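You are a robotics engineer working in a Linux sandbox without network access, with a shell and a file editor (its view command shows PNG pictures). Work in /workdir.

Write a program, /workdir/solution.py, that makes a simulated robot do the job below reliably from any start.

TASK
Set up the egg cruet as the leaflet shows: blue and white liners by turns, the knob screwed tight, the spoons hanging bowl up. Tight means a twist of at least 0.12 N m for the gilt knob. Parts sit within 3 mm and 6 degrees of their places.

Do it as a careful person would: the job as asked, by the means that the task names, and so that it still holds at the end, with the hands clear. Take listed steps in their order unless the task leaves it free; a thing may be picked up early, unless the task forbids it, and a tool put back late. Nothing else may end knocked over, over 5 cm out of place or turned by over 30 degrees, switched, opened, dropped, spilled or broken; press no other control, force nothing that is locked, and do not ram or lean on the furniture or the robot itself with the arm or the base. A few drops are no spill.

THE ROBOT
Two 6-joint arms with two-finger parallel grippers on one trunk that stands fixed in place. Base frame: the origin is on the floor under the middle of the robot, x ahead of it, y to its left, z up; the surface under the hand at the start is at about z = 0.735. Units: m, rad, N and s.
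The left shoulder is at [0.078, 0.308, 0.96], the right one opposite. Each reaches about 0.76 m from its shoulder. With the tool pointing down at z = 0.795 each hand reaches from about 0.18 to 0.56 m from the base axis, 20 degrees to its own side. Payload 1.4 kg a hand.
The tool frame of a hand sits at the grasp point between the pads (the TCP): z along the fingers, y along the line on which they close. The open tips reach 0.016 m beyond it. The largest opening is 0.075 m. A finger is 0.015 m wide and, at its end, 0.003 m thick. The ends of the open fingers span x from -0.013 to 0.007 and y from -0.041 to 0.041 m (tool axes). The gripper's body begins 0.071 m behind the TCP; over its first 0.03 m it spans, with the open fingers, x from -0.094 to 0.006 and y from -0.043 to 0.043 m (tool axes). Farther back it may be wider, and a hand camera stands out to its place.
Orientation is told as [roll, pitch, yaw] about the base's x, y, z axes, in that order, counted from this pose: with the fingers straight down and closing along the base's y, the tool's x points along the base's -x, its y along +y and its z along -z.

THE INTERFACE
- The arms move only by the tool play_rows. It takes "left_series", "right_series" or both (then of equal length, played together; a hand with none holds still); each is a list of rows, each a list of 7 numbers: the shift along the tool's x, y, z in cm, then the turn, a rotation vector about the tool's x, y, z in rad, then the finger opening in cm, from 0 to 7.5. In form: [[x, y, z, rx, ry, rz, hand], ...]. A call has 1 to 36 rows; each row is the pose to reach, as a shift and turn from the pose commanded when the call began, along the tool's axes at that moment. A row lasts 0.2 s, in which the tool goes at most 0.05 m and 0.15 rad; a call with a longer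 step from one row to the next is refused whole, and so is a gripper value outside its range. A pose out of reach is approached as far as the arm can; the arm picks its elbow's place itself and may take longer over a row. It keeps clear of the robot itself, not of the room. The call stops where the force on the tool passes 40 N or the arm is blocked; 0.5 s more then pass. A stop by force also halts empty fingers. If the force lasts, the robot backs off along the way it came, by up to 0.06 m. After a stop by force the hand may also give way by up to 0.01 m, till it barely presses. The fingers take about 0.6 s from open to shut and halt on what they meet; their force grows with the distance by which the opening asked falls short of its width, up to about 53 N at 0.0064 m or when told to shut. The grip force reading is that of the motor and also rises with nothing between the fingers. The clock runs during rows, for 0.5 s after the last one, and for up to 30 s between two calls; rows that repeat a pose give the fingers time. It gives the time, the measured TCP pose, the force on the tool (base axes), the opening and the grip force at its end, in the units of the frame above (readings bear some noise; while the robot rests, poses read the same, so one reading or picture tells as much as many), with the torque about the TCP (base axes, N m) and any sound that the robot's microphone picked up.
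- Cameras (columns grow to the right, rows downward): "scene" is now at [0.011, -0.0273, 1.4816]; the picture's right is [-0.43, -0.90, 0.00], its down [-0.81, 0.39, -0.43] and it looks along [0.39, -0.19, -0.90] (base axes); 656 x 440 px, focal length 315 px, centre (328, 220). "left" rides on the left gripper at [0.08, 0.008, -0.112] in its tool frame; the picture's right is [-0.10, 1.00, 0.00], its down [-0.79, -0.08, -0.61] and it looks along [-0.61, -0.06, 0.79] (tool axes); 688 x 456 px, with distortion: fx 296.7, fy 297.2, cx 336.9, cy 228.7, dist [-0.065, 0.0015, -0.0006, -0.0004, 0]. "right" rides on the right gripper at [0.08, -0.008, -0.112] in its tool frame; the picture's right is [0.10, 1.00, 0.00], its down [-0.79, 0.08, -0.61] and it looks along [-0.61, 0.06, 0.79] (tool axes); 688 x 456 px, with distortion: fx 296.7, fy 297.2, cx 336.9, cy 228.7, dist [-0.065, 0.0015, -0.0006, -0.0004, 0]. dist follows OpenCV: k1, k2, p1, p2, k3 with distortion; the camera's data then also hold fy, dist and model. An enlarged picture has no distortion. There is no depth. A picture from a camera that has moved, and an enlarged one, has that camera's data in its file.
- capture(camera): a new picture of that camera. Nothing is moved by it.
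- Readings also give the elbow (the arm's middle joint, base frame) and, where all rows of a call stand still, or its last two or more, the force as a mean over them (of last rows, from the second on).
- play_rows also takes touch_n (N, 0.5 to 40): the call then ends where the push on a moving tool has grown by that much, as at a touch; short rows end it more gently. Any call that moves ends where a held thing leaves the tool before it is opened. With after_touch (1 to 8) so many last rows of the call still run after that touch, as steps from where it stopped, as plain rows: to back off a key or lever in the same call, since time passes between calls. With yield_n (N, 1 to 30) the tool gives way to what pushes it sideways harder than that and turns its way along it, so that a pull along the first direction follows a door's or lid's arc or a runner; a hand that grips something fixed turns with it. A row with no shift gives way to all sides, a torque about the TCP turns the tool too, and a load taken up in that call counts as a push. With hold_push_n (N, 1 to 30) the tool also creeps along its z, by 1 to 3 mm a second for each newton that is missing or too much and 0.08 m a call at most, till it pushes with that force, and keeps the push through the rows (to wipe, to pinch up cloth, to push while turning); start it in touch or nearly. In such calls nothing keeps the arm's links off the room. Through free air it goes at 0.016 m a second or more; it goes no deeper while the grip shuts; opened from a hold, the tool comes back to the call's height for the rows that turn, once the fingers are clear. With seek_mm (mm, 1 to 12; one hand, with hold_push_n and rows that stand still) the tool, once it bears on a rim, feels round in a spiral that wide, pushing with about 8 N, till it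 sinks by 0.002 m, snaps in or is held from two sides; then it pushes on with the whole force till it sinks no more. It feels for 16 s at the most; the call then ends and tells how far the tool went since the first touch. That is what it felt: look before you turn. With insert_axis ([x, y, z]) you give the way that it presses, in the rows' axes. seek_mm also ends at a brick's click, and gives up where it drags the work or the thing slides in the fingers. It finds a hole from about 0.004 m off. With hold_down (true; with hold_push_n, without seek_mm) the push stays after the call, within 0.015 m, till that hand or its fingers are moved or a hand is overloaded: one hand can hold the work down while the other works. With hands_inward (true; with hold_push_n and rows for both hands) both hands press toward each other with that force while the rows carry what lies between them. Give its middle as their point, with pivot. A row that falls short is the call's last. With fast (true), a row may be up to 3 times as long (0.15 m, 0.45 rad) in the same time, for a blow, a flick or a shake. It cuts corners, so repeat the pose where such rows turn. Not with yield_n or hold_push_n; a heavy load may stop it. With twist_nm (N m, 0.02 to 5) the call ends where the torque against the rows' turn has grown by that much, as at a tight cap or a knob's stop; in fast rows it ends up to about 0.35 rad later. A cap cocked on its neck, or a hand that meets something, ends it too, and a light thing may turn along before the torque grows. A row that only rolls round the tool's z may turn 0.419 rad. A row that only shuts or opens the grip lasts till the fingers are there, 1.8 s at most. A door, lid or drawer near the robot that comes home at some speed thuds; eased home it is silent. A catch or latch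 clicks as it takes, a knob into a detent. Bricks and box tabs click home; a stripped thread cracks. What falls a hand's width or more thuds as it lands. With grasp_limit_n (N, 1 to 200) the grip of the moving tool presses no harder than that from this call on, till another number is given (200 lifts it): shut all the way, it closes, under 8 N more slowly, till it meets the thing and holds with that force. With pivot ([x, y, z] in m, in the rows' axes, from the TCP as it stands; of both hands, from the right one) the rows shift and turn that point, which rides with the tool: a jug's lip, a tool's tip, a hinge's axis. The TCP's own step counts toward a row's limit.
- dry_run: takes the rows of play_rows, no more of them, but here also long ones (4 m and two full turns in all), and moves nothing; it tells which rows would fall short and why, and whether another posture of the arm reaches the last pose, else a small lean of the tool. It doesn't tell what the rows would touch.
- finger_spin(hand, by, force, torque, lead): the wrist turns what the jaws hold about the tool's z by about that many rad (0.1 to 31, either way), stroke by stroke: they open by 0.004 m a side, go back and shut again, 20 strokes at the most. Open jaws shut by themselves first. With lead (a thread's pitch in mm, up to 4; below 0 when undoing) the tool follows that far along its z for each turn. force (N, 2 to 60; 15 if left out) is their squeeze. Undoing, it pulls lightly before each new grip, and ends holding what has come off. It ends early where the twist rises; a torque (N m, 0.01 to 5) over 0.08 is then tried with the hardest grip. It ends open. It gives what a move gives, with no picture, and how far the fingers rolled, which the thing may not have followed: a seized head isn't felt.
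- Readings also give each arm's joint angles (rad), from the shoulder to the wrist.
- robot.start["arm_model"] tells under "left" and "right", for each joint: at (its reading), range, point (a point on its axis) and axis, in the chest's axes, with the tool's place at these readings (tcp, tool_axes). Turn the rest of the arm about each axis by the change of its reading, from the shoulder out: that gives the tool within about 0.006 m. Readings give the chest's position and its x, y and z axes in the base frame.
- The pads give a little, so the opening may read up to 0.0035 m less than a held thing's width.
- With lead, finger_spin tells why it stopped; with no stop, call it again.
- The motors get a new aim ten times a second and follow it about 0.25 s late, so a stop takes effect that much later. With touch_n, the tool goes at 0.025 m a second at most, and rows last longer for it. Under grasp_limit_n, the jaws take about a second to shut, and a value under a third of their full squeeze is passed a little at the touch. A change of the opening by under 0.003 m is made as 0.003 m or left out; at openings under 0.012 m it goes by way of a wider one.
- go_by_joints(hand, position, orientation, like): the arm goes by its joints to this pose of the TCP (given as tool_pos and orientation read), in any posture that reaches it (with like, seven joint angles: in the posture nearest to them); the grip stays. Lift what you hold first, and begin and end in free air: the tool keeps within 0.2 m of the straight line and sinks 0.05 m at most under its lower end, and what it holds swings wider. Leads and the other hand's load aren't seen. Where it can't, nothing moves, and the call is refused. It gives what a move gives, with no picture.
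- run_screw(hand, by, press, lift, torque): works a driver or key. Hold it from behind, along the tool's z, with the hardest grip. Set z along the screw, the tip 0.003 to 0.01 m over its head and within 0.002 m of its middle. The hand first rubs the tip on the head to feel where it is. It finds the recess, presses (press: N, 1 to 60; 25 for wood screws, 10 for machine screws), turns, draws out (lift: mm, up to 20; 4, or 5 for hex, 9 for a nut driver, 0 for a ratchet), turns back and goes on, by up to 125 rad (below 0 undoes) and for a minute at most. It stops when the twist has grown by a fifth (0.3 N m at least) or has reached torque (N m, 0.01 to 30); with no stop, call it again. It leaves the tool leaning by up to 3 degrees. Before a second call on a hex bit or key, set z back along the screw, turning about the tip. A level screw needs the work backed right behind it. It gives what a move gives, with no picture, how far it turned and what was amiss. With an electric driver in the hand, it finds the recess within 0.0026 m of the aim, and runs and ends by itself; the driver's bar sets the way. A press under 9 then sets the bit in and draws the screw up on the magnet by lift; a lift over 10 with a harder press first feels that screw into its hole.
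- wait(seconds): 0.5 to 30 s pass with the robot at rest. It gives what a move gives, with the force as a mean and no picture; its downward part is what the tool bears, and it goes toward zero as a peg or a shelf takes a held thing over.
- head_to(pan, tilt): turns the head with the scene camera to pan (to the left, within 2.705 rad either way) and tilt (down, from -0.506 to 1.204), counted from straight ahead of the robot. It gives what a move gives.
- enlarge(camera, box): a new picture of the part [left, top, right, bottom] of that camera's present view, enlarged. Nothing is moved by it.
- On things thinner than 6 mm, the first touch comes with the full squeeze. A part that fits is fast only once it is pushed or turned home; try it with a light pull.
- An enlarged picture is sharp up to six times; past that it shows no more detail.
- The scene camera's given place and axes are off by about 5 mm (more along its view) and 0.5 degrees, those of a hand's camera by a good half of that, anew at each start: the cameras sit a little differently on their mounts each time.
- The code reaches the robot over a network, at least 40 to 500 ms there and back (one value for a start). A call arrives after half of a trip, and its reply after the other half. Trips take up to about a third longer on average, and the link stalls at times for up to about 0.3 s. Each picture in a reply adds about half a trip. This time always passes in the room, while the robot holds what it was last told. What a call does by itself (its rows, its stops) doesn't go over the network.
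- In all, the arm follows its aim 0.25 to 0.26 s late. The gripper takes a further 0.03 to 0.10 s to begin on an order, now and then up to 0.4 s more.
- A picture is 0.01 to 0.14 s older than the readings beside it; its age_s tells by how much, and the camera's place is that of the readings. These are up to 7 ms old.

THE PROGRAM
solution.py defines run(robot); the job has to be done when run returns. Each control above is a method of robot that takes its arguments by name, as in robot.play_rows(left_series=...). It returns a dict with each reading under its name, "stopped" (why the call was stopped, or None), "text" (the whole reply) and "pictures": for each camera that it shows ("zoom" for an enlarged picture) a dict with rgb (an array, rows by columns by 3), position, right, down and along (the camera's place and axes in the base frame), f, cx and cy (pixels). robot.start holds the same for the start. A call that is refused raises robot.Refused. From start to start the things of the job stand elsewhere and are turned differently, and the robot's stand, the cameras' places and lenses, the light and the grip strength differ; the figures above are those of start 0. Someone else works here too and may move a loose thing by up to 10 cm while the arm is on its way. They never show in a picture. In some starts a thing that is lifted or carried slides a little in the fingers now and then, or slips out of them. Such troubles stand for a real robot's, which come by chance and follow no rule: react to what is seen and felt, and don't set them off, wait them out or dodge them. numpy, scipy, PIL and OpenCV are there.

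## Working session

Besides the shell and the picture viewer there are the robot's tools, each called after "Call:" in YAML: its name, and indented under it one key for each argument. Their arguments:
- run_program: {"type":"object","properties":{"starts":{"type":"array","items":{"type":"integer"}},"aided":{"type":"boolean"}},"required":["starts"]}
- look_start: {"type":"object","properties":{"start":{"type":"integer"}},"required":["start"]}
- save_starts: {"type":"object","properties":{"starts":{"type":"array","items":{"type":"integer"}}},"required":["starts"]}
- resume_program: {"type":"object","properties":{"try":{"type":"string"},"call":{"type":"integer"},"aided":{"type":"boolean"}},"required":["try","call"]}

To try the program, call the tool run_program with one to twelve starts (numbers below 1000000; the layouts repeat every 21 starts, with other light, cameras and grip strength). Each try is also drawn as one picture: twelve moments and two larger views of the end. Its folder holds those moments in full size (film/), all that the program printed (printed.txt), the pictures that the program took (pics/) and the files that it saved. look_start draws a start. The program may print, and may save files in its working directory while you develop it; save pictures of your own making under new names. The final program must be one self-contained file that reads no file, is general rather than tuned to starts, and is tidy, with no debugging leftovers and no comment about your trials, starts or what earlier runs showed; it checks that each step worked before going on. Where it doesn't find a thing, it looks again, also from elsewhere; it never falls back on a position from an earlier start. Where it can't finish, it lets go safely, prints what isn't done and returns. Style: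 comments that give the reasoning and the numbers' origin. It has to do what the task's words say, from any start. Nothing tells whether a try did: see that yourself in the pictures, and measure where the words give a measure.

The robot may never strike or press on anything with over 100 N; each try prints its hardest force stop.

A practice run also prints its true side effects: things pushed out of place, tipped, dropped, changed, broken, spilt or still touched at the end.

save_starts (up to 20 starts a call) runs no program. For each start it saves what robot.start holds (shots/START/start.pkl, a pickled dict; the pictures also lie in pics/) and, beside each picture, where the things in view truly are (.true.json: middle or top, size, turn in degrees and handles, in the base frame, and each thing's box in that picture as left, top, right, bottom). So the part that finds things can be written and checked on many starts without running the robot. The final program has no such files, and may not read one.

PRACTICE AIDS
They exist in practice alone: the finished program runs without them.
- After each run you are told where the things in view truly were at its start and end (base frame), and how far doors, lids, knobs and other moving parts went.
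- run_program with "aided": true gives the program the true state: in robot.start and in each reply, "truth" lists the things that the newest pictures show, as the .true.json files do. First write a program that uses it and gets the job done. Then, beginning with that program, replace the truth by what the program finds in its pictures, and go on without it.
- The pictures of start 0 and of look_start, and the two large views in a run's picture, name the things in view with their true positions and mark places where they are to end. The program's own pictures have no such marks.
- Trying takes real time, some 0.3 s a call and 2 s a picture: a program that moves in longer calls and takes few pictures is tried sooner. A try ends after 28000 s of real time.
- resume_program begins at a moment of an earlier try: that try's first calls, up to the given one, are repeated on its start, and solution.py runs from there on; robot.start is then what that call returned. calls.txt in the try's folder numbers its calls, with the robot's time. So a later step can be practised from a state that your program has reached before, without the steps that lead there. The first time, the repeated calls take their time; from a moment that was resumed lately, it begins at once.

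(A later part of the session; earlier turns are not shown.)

```bash
cd /workdir && cat src/d_survey.py
```

```text
# ---------------------------------------------------------------- what stands where

class Thing:
    """host: the stand or the rack, if the thing is on it and moves with it; seat: its seat there."""

    def __init__(self, shape, T, host=None, seat=None):
        self.shape, self.pose, self.host, self.seat = shape, T, host, seat
        self.score = 0.0  # how well it matched in the first survey that it was checked in
        self.inspected = False  # has a hand looked at it from several sides?

    @property
    def middle(self):
        return carry(self.pose, self.shape.middle)


def solids(things, *without):
    return [piece for thing in things if thing not in without
            for piece in thing.shape.at(thing.pose)]


def resting(shape, tilt, heading):
    """The shape on the level z = 0 with its middle over the origin, its top tipped to heading."""
    R = turn(heading * UP) @ turn([0, tilt, 0])
    cloud = shape.cloud @ R.T
    return pose(-np.r_[cloud[:, :2].mean(0), cloud[:, 2].min()], R)


@cache
def ways_to_rest(shape, fallen):
    """Poses to search for: upright or leaning (one side of the foot on the 8 mm step of the mat),
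    or else fallen over."""
    headings = np.arange(16) * np.pi / 8
    if shape is RING:
        return [resting(shape, np.pi * fallen, yaw) for yaw in np.arange(6) * 10 * DEG]
    if shape is SPOON:
        return [resting(shape, np.pi / 2, a) for a in np.arange(48) * np.pi / 24 if fallen]
    lying = [resting(shape, 84 * DEG, a) for a in headings]  # all are wider at the top than at the foot
    if shape is KNOB:  # it hardly stands by itself; it lies on its side or on its dome
        lying += [resting(shape, 160 * DEG, a) for a in headings[::2]]
        return [] if fallen else [resting(shape, 0, 0)] + lying
    if fallen:
        return lying + [resting(shape, np.pi, 0)]
    return [resting(shape, 0, 0)] + [resting(shape, 16 * DEG, a) for a in headings[::4]]


def has_colour(view, shape, T):
    """Edges alone cannot tell the two kinds of liner apart, nor a thing from a stray pattern."""
    points = shape.cloud[shape.cloud[:, 2] > 81 * MM] if shape is SPOON else shape.cloud  # only the bowl is gilt
    r, g, b, gilt = view.colours(view.pixels(carry(T, points[::5]))[None])[0].T
    if shape in (KNOB, SPOON):  # gilt comes out at 0.06 to 0.11, and all else under 0.03
        return np.percentile(gilt, 35) > 0.04
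    blue = np.median((b - (r + g) / 2) / (r + g + b + 45))
    return blue > 0.13 if shape is BLUE_LINER else blue < 0.1


def likely_places(view, shape, fallen, count, middle, half, is_free):
    """Up to `count` places within `half` of `middle` where the shape may be, best first. The area is
    cut into fields, since a thing shows other edges when it is seen from another side."""
    stride, half = 4 * MM, np.divide(half, [2, 4])
    shifts = lattice(stride, *(half + stride), 0)
    places, scores = [], []
    for field, T in product(half * list(product((-1, 1), (-3, -1, 1, 3))), ways_to_rest(shape, fallen)):
        T = shifted(T, middle + np.r_[field, 0])
        row = view.scan(shape, T, shifts, stride)
        for k in peaks_of(shifts, row, 10, 0.02):
            place = carry(T, shape.middle) + shifts[k]
            if is_free(place) and has_colour(view, shape, shifted(T, shifts[k])):
                places.append(np.r_[place[:2], middle[2]])
                scores.append(row[k])
    return [places[k] for k in peaks_of(np.array(places), scores, count, 0.02)]


def locate_resting(view, shape, fallen, place, others, tries=4):
    ways = [shifted(T, place) for T in ways_to_rest(shape, fallen)]
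    lean = 0.05 if shape is KNOB else 0.15  # an outline without rims tells too little of it
    spread = doubt([0.01, 0.01, 0.004], [lean, lean, 0.15])  # 4 mm: on the mat or beside it
    return locate_part(view, shape, ways, (0.008, 0.008, 0), spread, others, tries)


def is_real(view, shape, T, others):
    """A stray pattern may match an outline. A part also has its colour, is largely in sight, and, unless
    gilt gives it away, has a clarity over 0.4, where patterns on cloth and wood stay under 0.25."""
    return (has_colour(view, shape, T) and view.covered(carry(T, shape.cloud[::20]), others).mean() < 0.6
            and (shape in (KNOB, SPOON) or view.clarity(shape, T, others) > 0.33))


def locate_all_round(sights, shape, guesses):
    """How a loose part rests, from pictures all round it, or None. One would not tell toward from away."""
    window = (0.012, 0.012, 0.008)
    if shape is KNOB:  # its round head is found first; then all ways are tried that the stem may point
        head = locate_from(sights, KNOB_HEAD, guesses[:1], (0.03, 0.03, 0.02), doubt(0.01, 0.01)).pose
        window = [5 * MM] * 3
        sights, head = tied(sights, KNOB_HEAD, head, window)
        guesses = [pose(carry(head, KNOB_HEAD.middle), turn(heading * UP) @ turn([0, tilt, 0])) @ pose(-KNOB_HEAD.middle)
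                   for tilt in np.arange(0, 181, 15) * DEG
                   for heading in np.linspace(-np.pi, np.pi, 2 + int(24 * np.sin(tilt)))[1:]]
        merits = [sum(view.gilt_cover(carry(T, KNOB.cloud)) for view, _ in sights) for T in guesses]
    else:
        shifts = lattice(2 * MM, *window)
        merits = [sum(view.scan(shape, T, shifts, 2 * MM, others).max() for view, others in sights) for T in guesses]
    matches = []
    for k in np.argsort(merits)[-3:]:
        T = guesses[k]
        for reach in (4 * MM, 2 * MM):
            agreeing, T = tied(sights, shape, T, window)
            match = fit(agreeing, shape, T, reach, T, doubt(3 * MM, 0.1))
            T = match.pose
        if np.mean([is_real(view, shape, T, others) for view, others in agreeing]) >= 0.5:
            matches.append(match)
    return max(matches, key=lambda match: match.score, default=None)


def locate_on_post(view, T, others):
    """The knob's head, which is on the post's axis, but the lower the farther it is screwed in."""
    return locate(view, KNOB_HEAD, [T], (0, 0, 0.008), doubt([0.5 * MM, 0.5 * MM, 6 * MM], 0.015), others)


def locate_seated_ring(view, T, spoons, others):
    """The disc tells where the ring is. Its turn shows only in the small holes, of which few may be in
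    sight, and in the spoons that hang in the rest; so these are searched for by themselves."""
    hiding, shifts = others + solids(spoons), lattice(0.4 * MM, 0.5 * MM, 0.5 * MM, 0)
    handles = Shape("spoons", [(HANDLE, inv(T) @ spoon.pose) for spoon in spoons])
    bowls = [piece for piece in solids(spoons) if piece[0] is BOWL]
    T = locate(view, RING_DISC, [T], [2 * MM] * 3, doubt(1 * MM, [0.01, 0.01, 0.001]), hiding).pose

    def score(option):
        holes = view.scan(RING_HOLES, option, shifts, 0.4 * MM, hiding + [(DISC, T)]).max()
        if not spoons:
            return holes
        return holes + view.scan(handles, option, shifts, 1.5 * MM, others + bowls + [(DISC, T)]).max()

    T = max(T @ spun(np.arange(-12, 12.1, 0.5) * DEG), key=score)
    return fit([(view, hiding)], RING, T, 0.8 * MM, T, doubt(1 * MM, [0.005, 0.005, 0.03]))


def locate_seated(view, shape, T, others):
    """Where a part is that should sit at T. One picture tells little of its distance, so the seat is
    believed unless another pose matches clearly better. A spoon can't be caught askew: it hangs in its
    hole, turned in any way, or it has fallen."""
    if shape is SPOON:
        give = doubt(0.5 * MM, [0.03, 0.03, 0.2], lever=-mouth(shape))
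        match = locate(view, shape, T @ spun(np.arange(24) * 15 * DEG), (1.5 * MM, 1.5 * MM, 0), give, others)
        return match._replace(score=match.score * has_colour(view, shape, match.pose))
    if shape is KNOB:
        shape, margin, firm = KNOB_HEAD, 0.25, locate_on_post(view, T, others)
    else:
        give = doubt([0.5 * MM, 0.5 * MM, 0.7 * MM], [0.02, 0.02, 0.1])
        margin, firm = 0.12, fit([(view, others)], shape, T, 2 * MM, T, give)
    leans = [nudged(T, np.r_[0, 0, 0, polar(12 * DEG, k * 60 * DEG)]) for k in range(6)]
    askew = locate(view, shape, leans + [T], (0.008, 0.008, 0.012), doubt(3 * MM, 0.1), others)
    return askew if askew.score > firm.score + margin else firm


def mouth(shape):
    """The point of a part that bears on its seat: a spoon's collar, or else the foot."""
    return 72 * MM * UP * (shape is SPOON)


def sits_on(shape, seat, T):
    """Is a part at T on a seat that would have it at `seat`? One that has caught on something is 6 mm
    or more too high, or leans by 8 degrees or more; the limits lie between that and the pictures'
    own error. The knob sinks by 6 mm more as it is screwed in."""
    off = carry(inv(seat) @ T, mouth(shape)) - mouth(shape)
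    lowest = -10 * MM if shape is KNOB else -3.5 * MM
    return flat(off) < 3.5 * MM and lowest < off[2] < 3.5 * MM and tilt_of(inv(seat) @ T) < 7 * DEG


TABLE_HALF = np.array([0.3, 0.5])  # the kit's spread round the stand, and 10 cm for what is moved
SURE = 0.5  # the least score of a true match where the place is unknown
LIKELY = 0.35  # and where the thing is expected


def least_score(shape):
    """For a part that has passed is_real. Gilt has a soft outline, but its colour is good proof."""
    return LIKELY if shape in (KNOB, SPOON) else 0.45


class Scene:
    """What the head's camera sees while both arms are out of its way. The world's frame is the
    base frame, set right by the few mm and tenths of a degree that make the stand level."""

    def __init__(self, robot):
        self.robot, self.correction = robot, np.eye(4)
        self.things = [Thing(DECK, np.eye(4))]
        self.mirages = []  # what the head took for parts, but a hand did not find
        self.stand = self.rack = self.lens = None
        self.play = 0.0  # how far the ring is turned on its post, where it has a few degrees of play
        self.in_hand, self.tried = [], []  # the shapes being held; the seats that have been aimed at
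        self.middle = np.array([0.42, 0, 0.735 - TABLE + MAT])  # of the mat, once the stand is found

    def face(self, pan):
        self.robot.head_to(pan=pan, tilt=1.05)  # from the deck's edge to beyond the arms' reach
        self.lens = self.robot.capture(camera="scene")["pictures"]["scene"]
        return self.view(self.lens)

    def view(self, picture):
        return View(picture, camera_of(picture) @ self.correction)

    def enlarged(self, points):
        seen = carry(inv(camera_of(self.lens) @ self.correction), points)
        return enlargement(self.robot, "scene", self.lens, seen[:, :2] / seen[:, 2:])

    def close_view(self, points):
        return self.view(self.enlarged(points))

    def table_view(self):
        corners = self.middle + np.array(box((-0.25, 0.35), (-0.2, 0.2), (0,)))
        return self.view(mosaic([self.enlarged(corners + [0, y, 0]) for y in (-0.31, 0, 0.31)]))

    def find_fixtures(self):
        """The stand, the leaflet and the rack with its spoons."""
        for pan in (0.0, 0.35, -0.35):
            view = self.face(pan)
            guesses = pose(self.middle - MAT * UP) @ spun(np.arange(-30, 30, 6) * DEG)
            loose = doubt(0.02, [0.02, 0.02, 0.1])
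            rough = locate(view, STAND, guesses, (0.2, 0.36, 0), loose, tries=5).pose
            ray = unit(rough[:3, 3] - view.camera[:3, 3])  # the small picture tells distance to 2 cm only
            guesses = [pose(rough[:3, 3] + far * MM * ray, turn(yaw * DEG * UP))
                       for far, yaw in product(range(-24, 25, 6), range(-30, 30, 3))]
            stand = locate(self.close_view(around(rough, 0.12)), STAND, guesses, (0.006, 0.006, 0), loose, tries=6)
            if stand.score > 0.6:
                break
        else:
            raise Trouble("the stand is nowhere to be seen")
        level = pose(stand.pose[:3, 3], turn(wrap(yaw_of(stand.pose), 60 * DEG) * UP))
        askew = pose(stand.pose[:3, 3], turn(yaw_of(stand.pose) * UP)) @ inv(stand.pose)
        self.correction = inv(view.camera) @ askew @ view.camera
        self.stand, self.middle = Thing(STAND, level), level[:3, 3] + MAT * UP
        leaflet = locate(self.view(self.lens), LEAFLET,
                         pose(level[:3, 3] + [0.35, 0, TABLE]) @ spun(np.arange(-24, 25, 3) * DEG),
                         (0.12, 0.3, 0), doubt([0.02, 0.02, 0.003], [0.01, 0.05, 0.1]))
        self.things += [self.stand] + [Thing(LEAFLET, leaflet.pose)] * (leaflet.score > SURE)
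        rack = locate(self.table_view(), FULL_RACK,
                      pose(self.middle + [0.08, 0, 0]) @ spun(np.arange(-15, 16, 2.5) * DEG),
                      (0.16, 0.36, 0), doubt([0.02, 0.02, 0.001], [0.003, 0.003, 0.1]), tries=5)
        if rack.score < SURE:
            raise Trouble("the rack with the spoons is nowhere to be seen")
        self.rack = Thing(RACK, rack.pose)
        self.things += [self.rack] + [Thing(SPOON, rack.pose @ slot, self.rack) for slot in SLOT_PLACES]

    # ------------------------------------------------------------ the state of the job

    def loose(self, *shapes):
        return [thing for thing in self.things if thing.shape in shapes and not thing.seat]

    def seated(self, shape):
        return [thing for thing in self.things if thing.shape is shape and thing.seat]

    def open_seats(self, seats):
        return [seat for seat in seats if not any(thing.seat is seat for thing in self.things)]

    def missing(self):
        return KIT - Counter(thing.shape for thing in self.things) - Counter(self.in_hand)

    def pose_on(self, seat):
        return self.stand.pose @ spun(self.play * (seat.shape in (RING, SPOON)))[0] @ seat.place

    def turn_ring(self, T):
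        """Notes the turn of a ring that is seen at T; the spoons go with it."""
        play = wrap(yaw_of(inv(self.stand.pose) @ T), 60 * DEG)
        motion, self.play = self.stand.pose @ spun(play - self.play)[0] @ inv(self.stand.pose), play
        for thing in self.seated(RING) + self.seated(SPOON):
            thing.pose = motion @ thing.pose

    def whole(self, host):
        """The host and what is on it as one shape, and the solids of all else."""
        own = [thing for thing in self.things if host in (thing, thing.host)]
        pieces = [(solid, inv(host.pose) @ T) for solid, T in solids(own)]
        return Shape(host.shape.name, pieces), solids(self.things, *own)

    def enter(self, seat, T):
        """Notes a part that is seen at T, on or by its seat. Tells whether it sits."""
        thing = Thing(seat.shape, T)
        if sits_on(seat.shape, self.pose_on(seat), T):
            if seat.shape is RING:
                self.turn_ring(T)
            thing = Thing(seat.shape, aligned(self.pose_on(seat), T), self.stand, seat)
            if seat.shape is KNOB:
                thing.pose[2, 3] = T[2, 3]
        self.things.append(thing)
        return thing.seat is seat

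    # ------------------------------------------------------------ looking over the table

    def survey(self):
        """Checks that each thing is still where it was, and searches for the parts that aren't."""
        table, cruet = self.table_view(), self.close_view(around(self.stand.pose, 0.12))
        self.track(self.rack, table, table)
        if self.track(self.stand, cruet, table):
            cruet = self.close_view(around(self.stand.pose, 0.12))

        def score(thing):
            return fit([(table, solids(self.things, thing))], thing.shape, thing.pose, 1.0 * MM,
                       thing.pose, doubt(1.5 * MM, 0.03)).score

        for thing in self.loose(*KIT):
            if thing.score > LIKELY and score(thing) < 0.7 * thing.score:
                self.things.remove(thing)
        self.search_seats(cruet)
        self.search(table, self.close_view, self.middle + [0.05, 0, -3 * MM], TABLE_HALF)
        self.search(cruet, self.close_view, self.stand.pose[:3, 3], (0.1, 0.1))
        for thing in self.loose(*KIT):
            thing.score = thing.score or score(thing)

    def track(self, host, view, table):
        """Follows the stand or the rack if it has been pushed. Tells whether it went far."""
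        shape, others = self.whole(host)
        level = doubt([0.01, 0.01, 0.3 * MM], [0.002, 0.002, 0.1])
        match = locate(view, shape, host.pose @ spun(np.arange(-9, 10, 3) * DEG), (0.006, 0.006, 0),
                       level, others)
        if match.score < SURE:
            match = max(match, locate(table, shape, host.pose @ spun(np.arange(-27, 28, 3) * DEG),
                                      (0.12, 0.12, 0), level, tries=5), key=lambda m: m.score)
        if match.score < LIKELY:
            return False
        way = flat(match.pose[:3, 3] - host.pose[:3, 3])
        if way > 1.5 * MM or abs(yaw_of(inv(host.pose) @ match.pose)) > 1.5 * DEG:
            motion = match.pose @ inv(host.pose)
            for thing in self.things:
                if host in (thing, thing.host):
                    thing.pose = motion @ thing.pose
        return way > 0.02

    def search(self, view, closer, middle, half, others=()):
        """Searches round `middle` for the missing parts: for plain ones first, then among many more
        places for faint or half hidden ones, then for fallen ones. `closer` takes a closer look at each
        likely place. The best matches that don't overlap are kept."""
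        close_views = []
        for fallen, spare, margin in ((False, 3, 0.2), (False, 14, 0.0), (True, 8, 0.0)):
            found, hiding, is_free = [], solids(self.things) + list(others), self.free_test()
            for shape, count in self.missing().items():
                for place in likely_places(view, shape, fallen, count + spare, middle, half, is_free):
                    rough = locate_resting(view, shape, fallen, place, hiding, tries=2)
                    if rough.score < 0.3 or not is_free(carry(rough.pose, shape.middle)):
                        continue
                    near = [v for at, v in close_views if flat(at - place) < 0.02]
                    if not near:
                        near = [closer(around(pose(place), 0.07))]
                        close_views.append((place, near[0]))
                    match = locate_resting(near[0], shape, fallen, place, hiding)
                    if match.score > least_score(shape) + margin and is_real(near[0], shape, match.pose, hiding):
                        found.append((match.score, Thing(shape, match.pose)))
            for _, thing in sorted(found, key=lambda pair: -pair[0]):
                if thing.shape in self.missing() and self.free_test()(thing.middle):
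                    self.things.append(thing)

    def search_seats(self, view):
        """A part that was lost at its seat may be on it after all, or be caught askew there."""
        for seat in self.tried:
            if seat.shape in self.missing() and self.open_seats([seat]):
                match = locate_seated(view, seat.shape, self.pose_on(seat), solids(self.things))
                if match.score > least_score(seat.shape) and has_colour(view, seat.shape, match.pose):
                    self.enter(seat, match.pose)

    def free_test(self):
        """Two things can't be in one place. Gives a test of whether a part may have its middle at a
        point; it may lie on the stand's plate, though."""
        clouds = [carry(thing.pose, thing.shape.cloud[::9]) for thing in self.things + self.mirages]
        plate = self.things.index(self.stand)
        clouds[plate] = clouds[plate][clouds[plate][:, 2] > self.stand.pose[2, 3] + 3 * MM]
        tree = cKDTree(np.vstack(clouds))
        return lambda point: tree.query(point, distance_upper_bound=0.016)[0] > 0.016

    def free_spots(self, count):
        """Places on the mat (0.28 x 0.72 m round the stand) that are far from all things."""
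        spots = self.middle + lattice(0.02, 0.101, 0.321, 0)
        taken = np.vstack([carry(thing.pose, thing.shape.cloud[::9]) for thing in self.things])
        room = cKDTree(taken[:, :2]).query(spots[:, :2])[0]
        return spots[peaks_of(spots, np.minimum(room, 0.08) - 0.02 * flat(spots - self.middle),
                              count, 0.09)]


def around(T, radius):
    """Points that frame a picture of what stands at T."""
    return T[:3, 3] + polar(radius, np.arange(12) * 30 * DEG, 0.02)
```

```bash
cd /workdir && cat src/g_job.py
```

```text
# ---------------------------------------------------------------- the job

def parking_pose(arm):
    """Beside its own shoulder, where the arm hides nothing of the table from the head."""
    return pose([0.12, 0.53 * arm.way, 0.97], leaning(1.3 * arm.way, 0.1))


class Job:
    PATIENCE = 8  # troubles in a row after which the job is given up

    def __init__(self, robot):
        self.robot, self.scene = robot, Scene(robot)
        self.arms = [Arm(robot, side) for side in ("left", "right")]
        self.planner = Planner(self.scene, self.arms)
        self.troubles, self.tight = 0, False
        self.sought = Counter()  # the parts that the hands have looked for in vain

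    # ------------------------------------------------------------ seeing from the hand
    # The hand's place is sure to a few mm only. So each picture is also searched for the stand or the
    # rack. That gives `drift`, which takes poses from the scene to where this hand sees them.

    def hiding(self, arm, drift, *without):
        return arm.solids + [(solid, drift @ T) for solid, T in solids(self.scene.things, *without)]

    def sight_host(self, arm, view, host, window, others=()):
        """The drift of the stand or the rack, with all that is on it."""
        shape, rest = self.scene.whole(host)
        tilt = min(0.07, 4 * window)
        guesses = host.pose @ spun(np.arange(-int(tilt / 0.03), int(tilt / 0.03) + 1) * 0.03)
        match = locate(view, shape, guesses, (window, window, 0.6 * window), doubt(window / 2, tilt),
                       rest + arm.solids + list(others))
        if match.score < LIKELY:
            raise Trouble(f"the {arm.side} hand can't make out the {host.shape.name}")
        return match.pose @ inv(host.pose)

    def sight_loose(self, arm, thing):
        """Where a part seems to be from the hand that hovers over it. The head has placed it to a
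        cm. A spoon is too thin to tell its distance, so its tip is placed by the rack."""
        shape = thing.shape
        view = arm.look(carry(thing.pose, shape.cloud[::20]), 0.05 if thing.host else 0.025)
        drift, window, spread = np.eye(4), (0.018, 0.018, 0.012), doubt(0.008, 0.04)
        if thing.host:
            drift = self.sight_host(arm, view, thing.host, 0.015)
            window, spread = [3 * MM] * 3, doubt(1 * MM, [0.03, 0.03, 0.15])
        elif thing.inspected:
            window, spread = (0.012, 0.012, 0.005), doubt(3 * MM, 0.04)
        match = locate_part(view, shape, [drift @ thing.pose], window, spread, self.hiding(arm, drift, thing))
        if match.score < LIKELY:
            self.scene.things.remove(thing)
            raise Trouble(f"the {shape.name} is not where it was")
        return match.pose

    def sight_load(self, arm, own, side=None):
        """How the part sits in the fingers, by the hand's own sight and perhaps one from the side. The
        pads keep it centred, but it may slide along them or swing about their middle; a wide search
        has to match clearly better to be believed."""
        shape, T = arm.load.shape, arm.tool @ arm.load.pose
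        axes, pad = arm.tool[:3, :3], carry(arm.tool, PAD)
        tight = doubt([1.5 * MM, 0.7 * MM, 1.5 * MM], [0.02, 0.05, 0.03], axes, T[:3, 3] - pad)
        loose = doubt([4 * MM, 1 * MM, 4 * MM], [0.03, 0.1, 0.05], axes, T[:3, 3] - pad)
        firm = max((fit([own], shape, shifted(T, axes @ shift), 1.2 * MM, T, tight)  # mirror images mislead one fit
                    for shift in lattice(1.5 * MM, 2 * MM, 0, 2 * MM)), key=lambda match: match.score)
        swings = [swung(T, pad, a * DEG * axes[:, 1]) for a in range(-24, 25, 2 if shape is SPOON else 4)]
        slid = locate_part(own[0], shape, swings, [8 * MM] * 3, loose, own[1])
        match = slid if slid.score > firm.score + 0.08 else firm
        if match.score < 0.25:
            raise Trouble(f"the {shape.name} can't be made out in the fingers")
        if side:
            both = fit_across(own, side, shape, match.pose, loose)
            match = both if both.score > 0.17 else match  # a finger may be in the way
        arm.load.pose = inv(arm.tool) @ match.pose

    def look_at_stand(self, arm, shape, T, others=()):
        """A picture of a part at T and of the stand round about it, and the stand's drift."""
        marks = carry(self.scene.stand.pose, polar(0.09, np.arange(12) * 30 * DEG))
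        view = arm.look(np.vstack([marks[flat(marks - T[:3, 3]) < 0.11], carry(T, shape.cloud[::20])]), 0.015)
        return view, self.sight_host(arm, view, self.scene.stand, 0.008, shape.at(T) + list(others))

    def sight_ring(self, arm, drift, others):
        """The seated ring has a mm or so and some degrees of play. Gives its pose as the hand sees it."""
        ring, spoons = self.scene.seated(RING)[0], self.scene.seated(SPOON)
        view = arm.look(carry(drift @ ring.pose, RING.cloud[::20]), 0.005)
        match = locate_seated_ring(view, drift @ ring.pose, [Thing(SPOON, drift @ spoon.pose) for spoon in spoons],
                                   self.hiding(arm, drift, ring, *spoons) + others)
        if match.score < LIKELY:
            raise Trouble(f"the {arm.side} hand can't make out the ring")
        return match.pose

    def sight_seat(self, arm, helper, goal):
        """Looks at the held part and its seat together, and gives `goal` as this hand sees it. The
        helper's picture is tied to this hand's by the stand, and then by the ring's middle."""
        shape, T, side = arm.load.shape, arm.tool @ arm.load.pose, None
        view, drift = self.look_at_stand(arm, shape, T)
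        by_ring = shape in (KNOB, SPOON)
        ring = self.sight_ring(arm, drift, shape.at(T)) if by_ring else None
        if helper:
            seen = self.look_at_stand(helper, shape, T, arm.solids)[1]
            tie = drift @ inv(seen)
            if by_ring:
                seen = tie @ self.sight_ring(helper, seen, shape.at(T) + arm.solids)
                tie = shifted(tie, (ring - seen)[:3, 3])
            closer = helper.look(carry(inv(tie) @ T, shape.cloud[::20]), 0.01)
            closer.camera = tie @ closer.camera
            side = closer, self.hiding(arm, drift) + helper.solids
        self.sight_load(arm, (view, self.hiding(arm, drift)), side)
        goal = drift @ goal
        if shape is SPOON:
            self.scene.turn_ring(inv(drift) @ ring)
            holes = carry(ring, [place[:3, 3] + 5 * MM * UP for place in HOLE_PLACES])
            return shifted(goal, min(holes - carry(goal, mouth(shape)), key=flat))
        return goal

    # ------------------------------------------------------------ finding the hand by the stand

    def viewpoints(self, arm, middle, slants, distances):
        """Tool poses, clear of all things, from which the camera sees `middle` at these slants from
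        the upright, between or beyond the fingertips."""
        poses = []
        for heading, pitch, slant, far in product(np.arange(24) * 15 * DEG, range(0, 51, 10), slants, distances):
            if 8 < slant - pitch < 38:
                R = leaning(heading, pitch * DEG)
                eye = middle + far * polar(-np.sin(slant * DEG), heading, np.cos(slant * DEG))
                poses.append(pose(eye - R @ arm.mount[:3, 3], R))
        poses = np.array(poses)
        q, reserve = arm.chain.inverse(poses)
        poses = poses[(reserve > 0.01) & (np.abs(q[:, 5]) < 2) & (poses[:, 2, 3] > self.scene.middle[2] + 0.09)]
        return poses[self.planner.terrain_for(arm).room(poses, hand_cloud(75)) > 0.027]

    def varied_viewpoints(self, arm, middle, count, by_posture=False):
        """Places of the camera, or postures, as unlike as may be; the highest comes first, since the
        hand's place may still be unsure."""
        poses = self.viewpoints(arm, middle, (35, 45, 55), (0.27, 0.31, 0.35))
        traits = unit((poses @ arm.mount)[:, :3, 3] - middle)
        if by_posture:
            traits = arm.chain.inverse(poses)[0] * [1, 1, 1, 1, 1, 0.4]
        chosen = list(np.argsort(poses[:, 2, 3])[-1:])
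        while len(chosen) < min(count, len(poses)):
            chosen.append(np.argmax(np.linalg.norm(traits[:, None] - traits[chosen], axis=2).min(1)))
        return poses[chosen]

    def can_share(self, arm, helper, goal, depth):
        """Asks the robot whether the helper can go to its goal, and the arm then sink by `depth` beside
        it with a cm to spare."""
        way = helper.route(goal, self.planner.terrain_for(helper))
        way = way[np.linspace(0, len(way) - 1, 16).astype(int)]
        nearer = 0.01 * unit((goal - arm.tool)[:3, 3] * [1, 1, 0])
        work = arm.chain.inverse([shifted(arm.aimed, nearer + z * UP) for z in np.linspace(0.02, -depth, 6)])[0]
        reply = self.robot.dry_run(**{arm.side + "_series": arm.rows([*[arm.aim] * len(way), *work]),
                                      helper.side + "_series": helper.rows([*way, *[way[-1]] * len(work)])})
        return "fall short" not in reply["text"]

    def call_helper(self, arm, depth):
        """Brings the other hand, on its own side of this one, to where its camera sees the held part
        across this hand's line of sight. Gives that arm, or None if there is no such place."""
        helper, T = self.arms[arm is self.arms[0]], arm.tool @ arm.load.pose
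        helper.opening, middle = 0.075, carry(T, 0.5 * arm.load.shape.middle)
        poses = self.viewpoints(helper, middle, (50, 60, 70), (0.28, 0.31, 0.35, 0.39, 0.43, 0.48))
        wrist, elbow = carry(arm.tool, WRIST), np.array(arm.reply[arm.side + "_elbow"])
        limb = cKDTree(np.vstack([along(arm.tool[:3, 3], wrist, 0.02), along(wrist, elbow, 0.02)]))
        wrists = (poses @ pose(WRIST))[:, :3, 3]
        gaps = limb.query(np.linspace(poses[:, :3, 3], wrists, 8))[0].min(0)
        sights = (poses @ helper.mount)[:, :3, 3] - middle
        across = np.abs(unit(sights) @ arm.tool[:3, 1])
        merit = across / np.linalg.norm(sights, axis=1) ** 0.5
        merit *= (across > 0.35) & ((wrists - wrist)[:, 1] * helper.way > 0.15) & (gaps > 0.135)
        while merit.any():
            best = np.argmax(merit)
            with suppress(Trouble):
                if self.can_share(arm, helper, poses[best], depth):
                    break
            merit *= gaps > gaps[best] + 0.01
        else:
            return None
        helper.travel(poses[best], self.planner.terrain_for(helper))
        return helper

    def calibrate(self, arm):
        """Looks at the stand from several sides. The same pictures show the fingertips, which tell
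        where the camera sits on the hand."""
        stand, views = self.scene.stand, []
        marks = carry(stand.pose, polar(0.078, np.arange(3) * 120 * DEG, 0.02))
        for goal in self.varied_viewpoints(arm, stand.pose[:3, 3] + 0.02 * UP, 4, by_posture=True):
            arm.travel(goal, self.planner.terrain())
            tips = carry(arm.tool, box((-0.02, 0.01), (-0.045, 0.045), (0.016,)))
            window = 0.02 if views else 0.04
            views.append(arm.look(np.vstack([around(stand.pose, 0.105), tips]), window))
            arm.calibrate(carry(self.sight_host(arm, views[-1], stand, window), marks), marks)
        if not views:
            raise Trouble(f"the {arm.side} hand can't get a view of the stand")
        for view in views:
            view.camera = arm.mount
        lines, shifts = finger_lines(arm.width), lattice(1.5 * MM, 9 * MM, 9 * MM, 10 * MM)
        scores = sum(view.scan(lines, np.eye(4), shifts, 1.5 * MM) for view in views)
        fingers = fit([(view, []) for view in views], lines, pose(shifts[np.argmax(scores)]),
                      2 * MM, np.eye(4), doubt(4 * MM, 0.002))
        arm.seen_tcp = carry(inv(arm.mount), fingers.pose[:3, 3])
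        arm.calibrate()

    def inspect(self, thing):
        """The head can't tell how the small knob rests, nor always a fallen part from a stray pattern. So
        a hand looks at it from three sides."""
        arm, shape, sights = self.arms[int(thing.middle[1] < 0)], thing.shape, []
        arm.opening = 0.075
        for goal in self.varied_viewpoints(arm, thing.middle, 3):
            arm.travel(goal, self.planner.terrain())
            view = arm.look(carry(thing.pose, shape.cloud[::20]), 0.03)
            sights.append((view, self.hiding(arm, np.eye(4), thing)))
        ways = [shifted(T, thing.middle - carry(T, shape.middle))
                for fallen in (False, True) for T in ways_to_rest(shape, fallen)]
        match = locate_all_round(sights, shape, [thing.pose] + ways) if sights else None
        if not match or match.score < least_score(shape):
            self.scene.things.remove(thing)
            self.scene.mirages.append(thing)
            raise Trouble(f"the {shape.name} is not where it seemed to be")
        thing.pose, thing.score, thing.inspected = match.pose, 0.0, True

    def look_round(self):
        """Searches with the hands' cameras, from several sides, for what the head does not find."""
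        self.sought = Counter()
        for arm in self.arms:
            arm.opening = 0.075
            for middle in self.scene.middle + [[0.08, 0.27 * arm.way, 0], [0.05, 0, 0]]:
                for goal in self.varied_viewpoints(arm, middle, 3):
                    arm.travel(goal, self.planner.terrain())
                    view = arm.look(around(pose(middle), 0.2))
                    self.scene.search(view, arm.look, middle, (0.2, 0.2), arm.solids)
                    self.scene.search(view, arm.look, self.scene.stand.pose[:3, 3], (0.1, 0.1), arm.solids)
                    if not self.scene.missing():
                        return
            self.park(arm)
        self.sought, self.scene.mirages = self.scene.missing(), []

    # ------------------------------------------------------------ taking and setting down

    def take(self, plan):
        """Hovers, looks, comes down, grips and lifts the part clear."""
        arm, thing, shape, handling = plan.arm, plan.thing, plan.thing.shape, HANDLING[plan.thing.shape]
        depth = self.planner.place_of(thing).entry
        arm.opening = max(handling.widths) + JAW_PLAY
        arm.travel(shifted(thing.pose @ plan.grip, HOVER * UP), self.planner.terrain())
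        seen = self.sight_loose(arm, thing)
        grasp = aligned(seen, thing.pose) @ plan.grip
        arm.sink(shifted(grasp, 0.5 * HOVER * UP))
        if arm.lower(grasp) > 6 * MM:
            raise Trouble(f"the fingers met something on their way down to the {shape.name}")
        arm.jaws(0, grasp_limit_n=handling.squeeze)
        self.scene.things.remove(thing)
        if not any(0.5 * width < arm.width < width + 4 * MM for width in handling.widths):
            raise Trouble(f"the {shape.name} is not between the fingers")
        held = inv(arm.tool) @ seen
        if shape is SPOON and arm.width < 7 * MM:  # the bowl has turned into line with the pads
            held = held @ spun(wrap(np.arctan2(held[1, 1], held[1, 0]), np.pi))[0]
        held[1, 3] -= carry(held @ plan.grip, PAD)[1]  # the jaws have centred it
        arm.load, arm.load_width = Thing(shape, held), arm.width
        arm.rise(depth + 0.02, 0.005)

    def best_goal(self, arm, places):
        """The place and the part's pose there that suit the hand best as it now holds the part."""
        options = []
        for place in places:
            goals = place.pose @ TURNS
            costs = HANDLING[arm.load.shape].setting[0] + pose_costs(
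                arm, arm.width, goals @ inv(arm.load.pose), place.entry, self.planner.terrain_at(place.pose), 0)
            options += [(cost, place, goal) for cost, goal in zip(costs, goals) if np.isfinite(cost)]
        return min(options, key=lambda option: option[0])[1:] if options else (None, None)

    def line_up(self, arm, helper, place, goal, aside):
        """Brings the part to 4 mm over the seat's mouth, by two looks at both of them; `aside` shifts
        it along the line of sight. Gives the tool's pose with the part seated."""
        for gap in (10 * MM, 6 * MM):
            target = self.sight_seat(arm, helper, goal)
            target = shifted(target, aside * unit((target - arm.tool @ arm.mount)[:3, 3] * [1, 1, 0]))
            tool = target @ inv(arm.load.pose)
            if np.linalg.norm(difference(tool, arm.tool)[3:]) > 12 * DEG:
                raise Trouble(f"the {arm.load.shape.name} has turned in the fingers")
            arm.sink(shifted(tool, (place.entry + gap) * UP), 0.003)
        for gap in (5 * MM, 4 * MM):  # the joints' friction leaves a miss that they can read
            if flat((arm.tool @ arm.load.pose - target)[:3, 3]) > 0.8 * MM:
                arm.sink(shifted(tool, (place.entry + gap) * UP), 0.003)
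        return tool

    def insert(self, arm, helper, place, goal, tool):
        """One try to bring the part home, and 1.5 mm beyond so that it bears. A spoon first goes in by
        10 mm only, and the cameras make sure that its stem is in the hole. At the end it is led to
        where the hole belongs, which draws the ring back if that has turned."""
        depth = min(place.entry, 20 * MM)
        if arm.load.shape is SPOON:
            if arm.lower(shifted(tool, (place.entry - 10 * MM) * UP)) > 6 * MM:
                return False
            target = self.sight_seat(arm, helper, goal)
            if flat(carry(inv(arm.tool @ arm.load.pose) @ target, mouth(SPOON))) > 4 * MM:
                return False
            tool = target @ inv(arm.load.pose)
        home = arm.lower(shifted(tool, -1.5 * MM * UP)) - 1.5 * MM < max(0.5 * depth, 4 * MM)
        if home and arm.load.shape is SPOON and abs(self.scene.play) > 2 * DEG:
            back = self.scene.stand.pose @ place.seat.place - self.scene.pose_on(place.seat)
            arm.sink(shifted(tool, 1.3 * back[:3, 3]), 0.002)
        return home

    def seat(self, arm, places):
        """Sets the held part on one of the seats and sees that it sits. The knob and the spoons fit too
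        closely for one camera. Any part that has missed its seat, or seems to have slid in the fingers,
        gets the second one too."""
        shape, (place, goal) = arm.load.shape, self.best_goal(arm, places)
        if place is None:
            raise Trouble(f"the {shape.name} is held so that it can't be brought to its place")
        above = shifted(goal, (place.entry + 0.018) * UP)
        self.scene.tried.append(place.seat)
        arm.travel(above @ inv(arm.load.pose), self.planner.terrain())
        # Pictures tell distance worst, so later tries go nearer and farther. A pitched hand gives way
        # forward when its load bears; the knob is aimed short, so that this slides it into the ring.
        helper, asides = None, (np.array([0, 0, -2, 2]) - 1.7 * (shape is KNOB)) * MM
        for k, aside in enumerate(asides):
            if not helper and (k or shape in (KNOB, SPOON)):
                helper = self.call_helper(arm, place.entry + 0.02)
            held, tool = arm.load.pose, self.line_up(arm, helper, place, goal, aside)
            doubtful = not (k or helper) and np.linalg.norm(difference(arm.load.pose, held)[:3]) > 3.5 * MM
            if not doubtful and self.insert(arm, helper, place, goal, tool):
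                break
            arm.rise((above - arm.tool @ arm.load.pose)[2, 3])
        else:
            raise Trouble(f"the {shape.name} does not go onto its seat")
        self.let_go(arm)
        view, drift = self.look_at_stand(arm, shape, goal)
        if shape is SPOON:
            self.scene.turn_ring(inv(drift) @ self.sight_ring(arm, drift, shape.at(drift @ goal)))
        match = locate_seated(view, shape, drift @ aligned(self.scene.pose_on(place.seat), goal),
                              self.hiding(arm, drift))
        if match.score < 0.3 or not self.scene.enter(place.seat, inv(drift) @ match.pose):
            raise Trouble(f"the {shape.name} does not sit as it should")

    def put_down(self, arm, places=()):
        """Sets the held part on the mat, where the next survey finds it. If it can't be laid flat, it
        is set down as slanted as the hand allows."""
        place, goal = self.best_goal(arm, places)
        for tilt in np.array([90, 70, 50, 30]) * DEG:
            if place is None:
                place, goal = self.best_goal(arm, self.planner.spare_places(arm.load.shape, tilt))
        if place is None:
            raise Trouble(f"the {arm.load.shape.name} can't be put down anywhere")
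        arm.travel(shifted(goal @ inv(arm.load.pose), 0.025 * UP), self.planner.terrain())
        with suppress(Trouble):  # if it can't be made out, the mat is still felt
            view = arm.look(carry(arm.tool @ arm.load.pose, arm.load.shape.cloud[::20]), 0.015)
            self.sight_load(arm, (view, arm.solids))
        arm.lower(shifted(goal @ inv(arm.load.pose), -3 * MM * UP))
        self.let_go(arm)

    def let_go(self, arm):
        arm.load = None
        arm.jaws(max(arm.width + JAW_PLAY, arm.opening))
        arm.rise(HOVER)

    def move_a_part(self, seats):
        """A part that a trouble has left in a hand gets one more try, and is then taken anew."""
        for arm in self.arms:
            if arm.load:
                seats = [seat for seat in seats if seat.shape is arm.load.shape]
                return self.seat(arm, self.planner.places(seats)) if self.troubles < 2 else self.put_down(arm)
        if self.scene.missing() - self.sought:  # a part that isn't seen may get knocked over
            return self.look_round()
        for thing in self.scene.loose(*(seat.shape for seat in seats)):
            if not thing.inspected and (thing.shape is KNOB or tilt_of(thing.pose) > 30 * DEG):
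                return self.inspect(thing)
        plan = self.planner.next_move(seats, 0.3 * max(self.troubles - 1, 0))
        self.take(plan)
        (self.seat if plan.place.seat else self.put_down)(plan.arm, [plan.place])

    # ------------------------------------------------------------ screwing

    def grip_knob(self, arm, knob, grip):
        """Looks how high the knob is now and takes hold of it, so lightly that the pads slip at little
        over 0.1 N m. Gives its pose as the hand sees it."""
        view, drift = self.look_at_stand(arm, KNOB, knob.pose)
        match = locate_on_post(view, drift @ knob.pose, self.hiding(arm, drift, knob))
        if match.score > LIKELY:
            knob.pose = shifted(knob.pose, (inv(drift) @ match.pose - knob.pose)[2, 3] * UP)
        if arm.lower(drift @ knob.pose @ grip) > 6 * MM:
            raise Trouble("the fingers met something on their way down to the knob")
        arm.jaws(0, grasp_limit_n=12)
        if arm.width < 0.7 * KNOB_WIDTH:
            self.scene.things.remove(knob)
            raise Trouble("the knob is not on the post")
        return drift @ knob.pose

    def draw_tight(self, arm, axis, grip):
        """Turns on in steps of 7 degrees; the grip limits the twist by slipping, and gets firmer only
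        while that is too small. 0.12 N m are asked for. The joints' friction adds up to 0.07 to the
        reading and now and then more, so two readings in a row have to show enough."""
        squeeze, enough = 22, 0
        for k in range(6):
            arm.jaws(0, grasp_limit_n=squeeze)
            arm.swing(axis, grip, -7 * DEG * (k + np.array([0.5, 1])))
            twist = self.robot.wait(seconds=1)[arm.side + "_torque"][2]
            enough = enough + 1 if twist > 0.19 else 0
            if enough == 2:
                return True
            squeeze += 5 * (0.08 < twist < 0.24)
        return False

    def tighten(self):
        """Runs the knob down its six turns (6 mm) of thread, stroke by stroke, and draws it tight where
        the twist rises. Higher up such a rise is the wrist's friction or a crossed thread."""
        knob = self.scene.seated(KNOB)[0]
        arm, grip, sweep = self.planner.stroke(knob)
        arm.opening = KNOB_WIDTH + JAW_PLAY
        arm.travel(shifted(knob.pose @ grip, HOVER * UP), self.planner.terrain())
        met, turned, depths = False, 0.0, []
        while turned < 9 * 2 * np.pi and not self.tight:
            axis = self.grip_knob(arm, knob, grip)
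            depths.append((self.scene.pose_on(knob.seat) - knob.pose)[2, 3])
            if np.median(depths[-3:]) > 3 * MM and (met or turned > 7 * 2 * np.pi):
                met, self.tight = False, self.draw_tight(arm, axis, grip)
            else:
                met = bool(arm.swing(axis, grip, np.linspace(0, -sweep, 30), twist_nm=0.1))
            angle = wrap(yaw_of(inv(axis) @ arm.tool @ inv(grip)) + np.pi / 2) - np.pi / 2
            turned += max(-angle, 1.0)
            arm.jaws(KNOB_WIDTH + JAW_PLAY)
            if not self.tight:
                arm.swing(axis, grip, np.linspace(angle, 0, 30))
        arm.rise(HOVER)
        if not self.tight:
            raise Trouble("the knob does not get tight")

    # ------------------------------------------------------------ the whole

    def park(self, arm):
        """Gets the hand out of the head's sight. After a trouble it first comes straight up and clear."""
        if np.linalg.norm(difference(arm.aimed, parking_pose(arm))) < 0.15:
            return
        if self.troubles and arm.load:
            points = carry(arm.tool @ arm.load.pose, arm.load.shape.cloud)
            arm.rise(self.planner.terrain().depth(points) + 0.02)
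        elif self.troubles:
            self.let_go(arm)
        arm.travel(parking_pose(arm), self.planner.terrain_for(arm))
        if not arm.load and np.abs(arm.q - arm.aim).max() > 0.03:  # three times what friction leaves:
            arm.aim, arm.lead = arm.q, 0.0  # the robot counts its rows from another pose than was thought

    def park_both(self):
        """The arm that came last leaves first; if it can't, the other one makes way."""
        earlier, later = sorted(self.arms, key=lambda arm: arm.came_at)
        with suppress(Trouble):
            self.park(later)
        self.park(earlier)
        self.park(later)

    def persist(self, action, done, limit=30):
        """Repeats the action, each time after a fresh look over the table, until it is done."""
        lost = False
        for _ in range(limit):
            try:
                if lost:
                    lost = False
                    self.look_round()
                self.park_both()
                if self.scene.rack:
                    self.scene.in_hand = [arm.load.shape for arm in self.arms if arm.load]
                    self.scene.survey()
                if done():
                    return
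                action()
                self.troubles = 0
            except (Trouble, self.robot.Refused) as trouble:
                self.troubles, lost = self.troubles + 1, isinstance(trouble, NotFound)
                if self.troubles >= self.PATIENCE:
                    raise
                print(f"Trying again: {trouble}.")
        raise Trouble("it does not get any further")

    def fill(self, seats):
        self.persist(lambda: self.move_a_part(self.scene.open_seats(seats)),
                     lambda: not self.scene.open_seats(seats))

    def screw_on(self, seats):
        """Should the knob come off its thread, it is set on again."""
        self.persist(lambda: self.move_a_part(seats) if self.scene.open_seats(seats) else self.tighten(),
                     lambda: self.tight)

    def prepare(self):
        self.persist(self.scene.find_fixtures, lambda: self.scene.rack)
        for arm in self.arms:
            self.persist(lambda: self.calibrate(arm), lambda: arm.seen_tcp is not None)

    def give_up(self, reason):
        """Puts down what is held, clears the hands away and tells what is left to do."""
        for arm in self.arms:
            with suppress(Trouble, self.robot.Refused):
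                if arm.load:
                    self.put_down(arm)
            with suppress(Trouble, self.robot.Refused):
                self.park(arm)
        left = Counter(seat.shape.name for seat in self.scene.open_seats(SEATS))
        print(f"Not finished: {reason}.")
        print("Not in place:", ", ".join(f"{count} x {name}" for name, count in left.items()) or "nothing")
        if not self.tight:
            print("The knob is not screwed tight.")

    def run(self):
        cups, liners, ring, knob, spoons = STEPS
        try:
            self.prepare()
            for seats in (cups, liners, ring):
                self.fill(seats)
            self.screw_on(knob)
            self.fill(spoons)
        except (Trouble, self.robot.Refused) as trouble:
            self.give_up(trouble)
        else:
            print("The cruet is set up.")


def run(robot):
    Job(robot).run()
```

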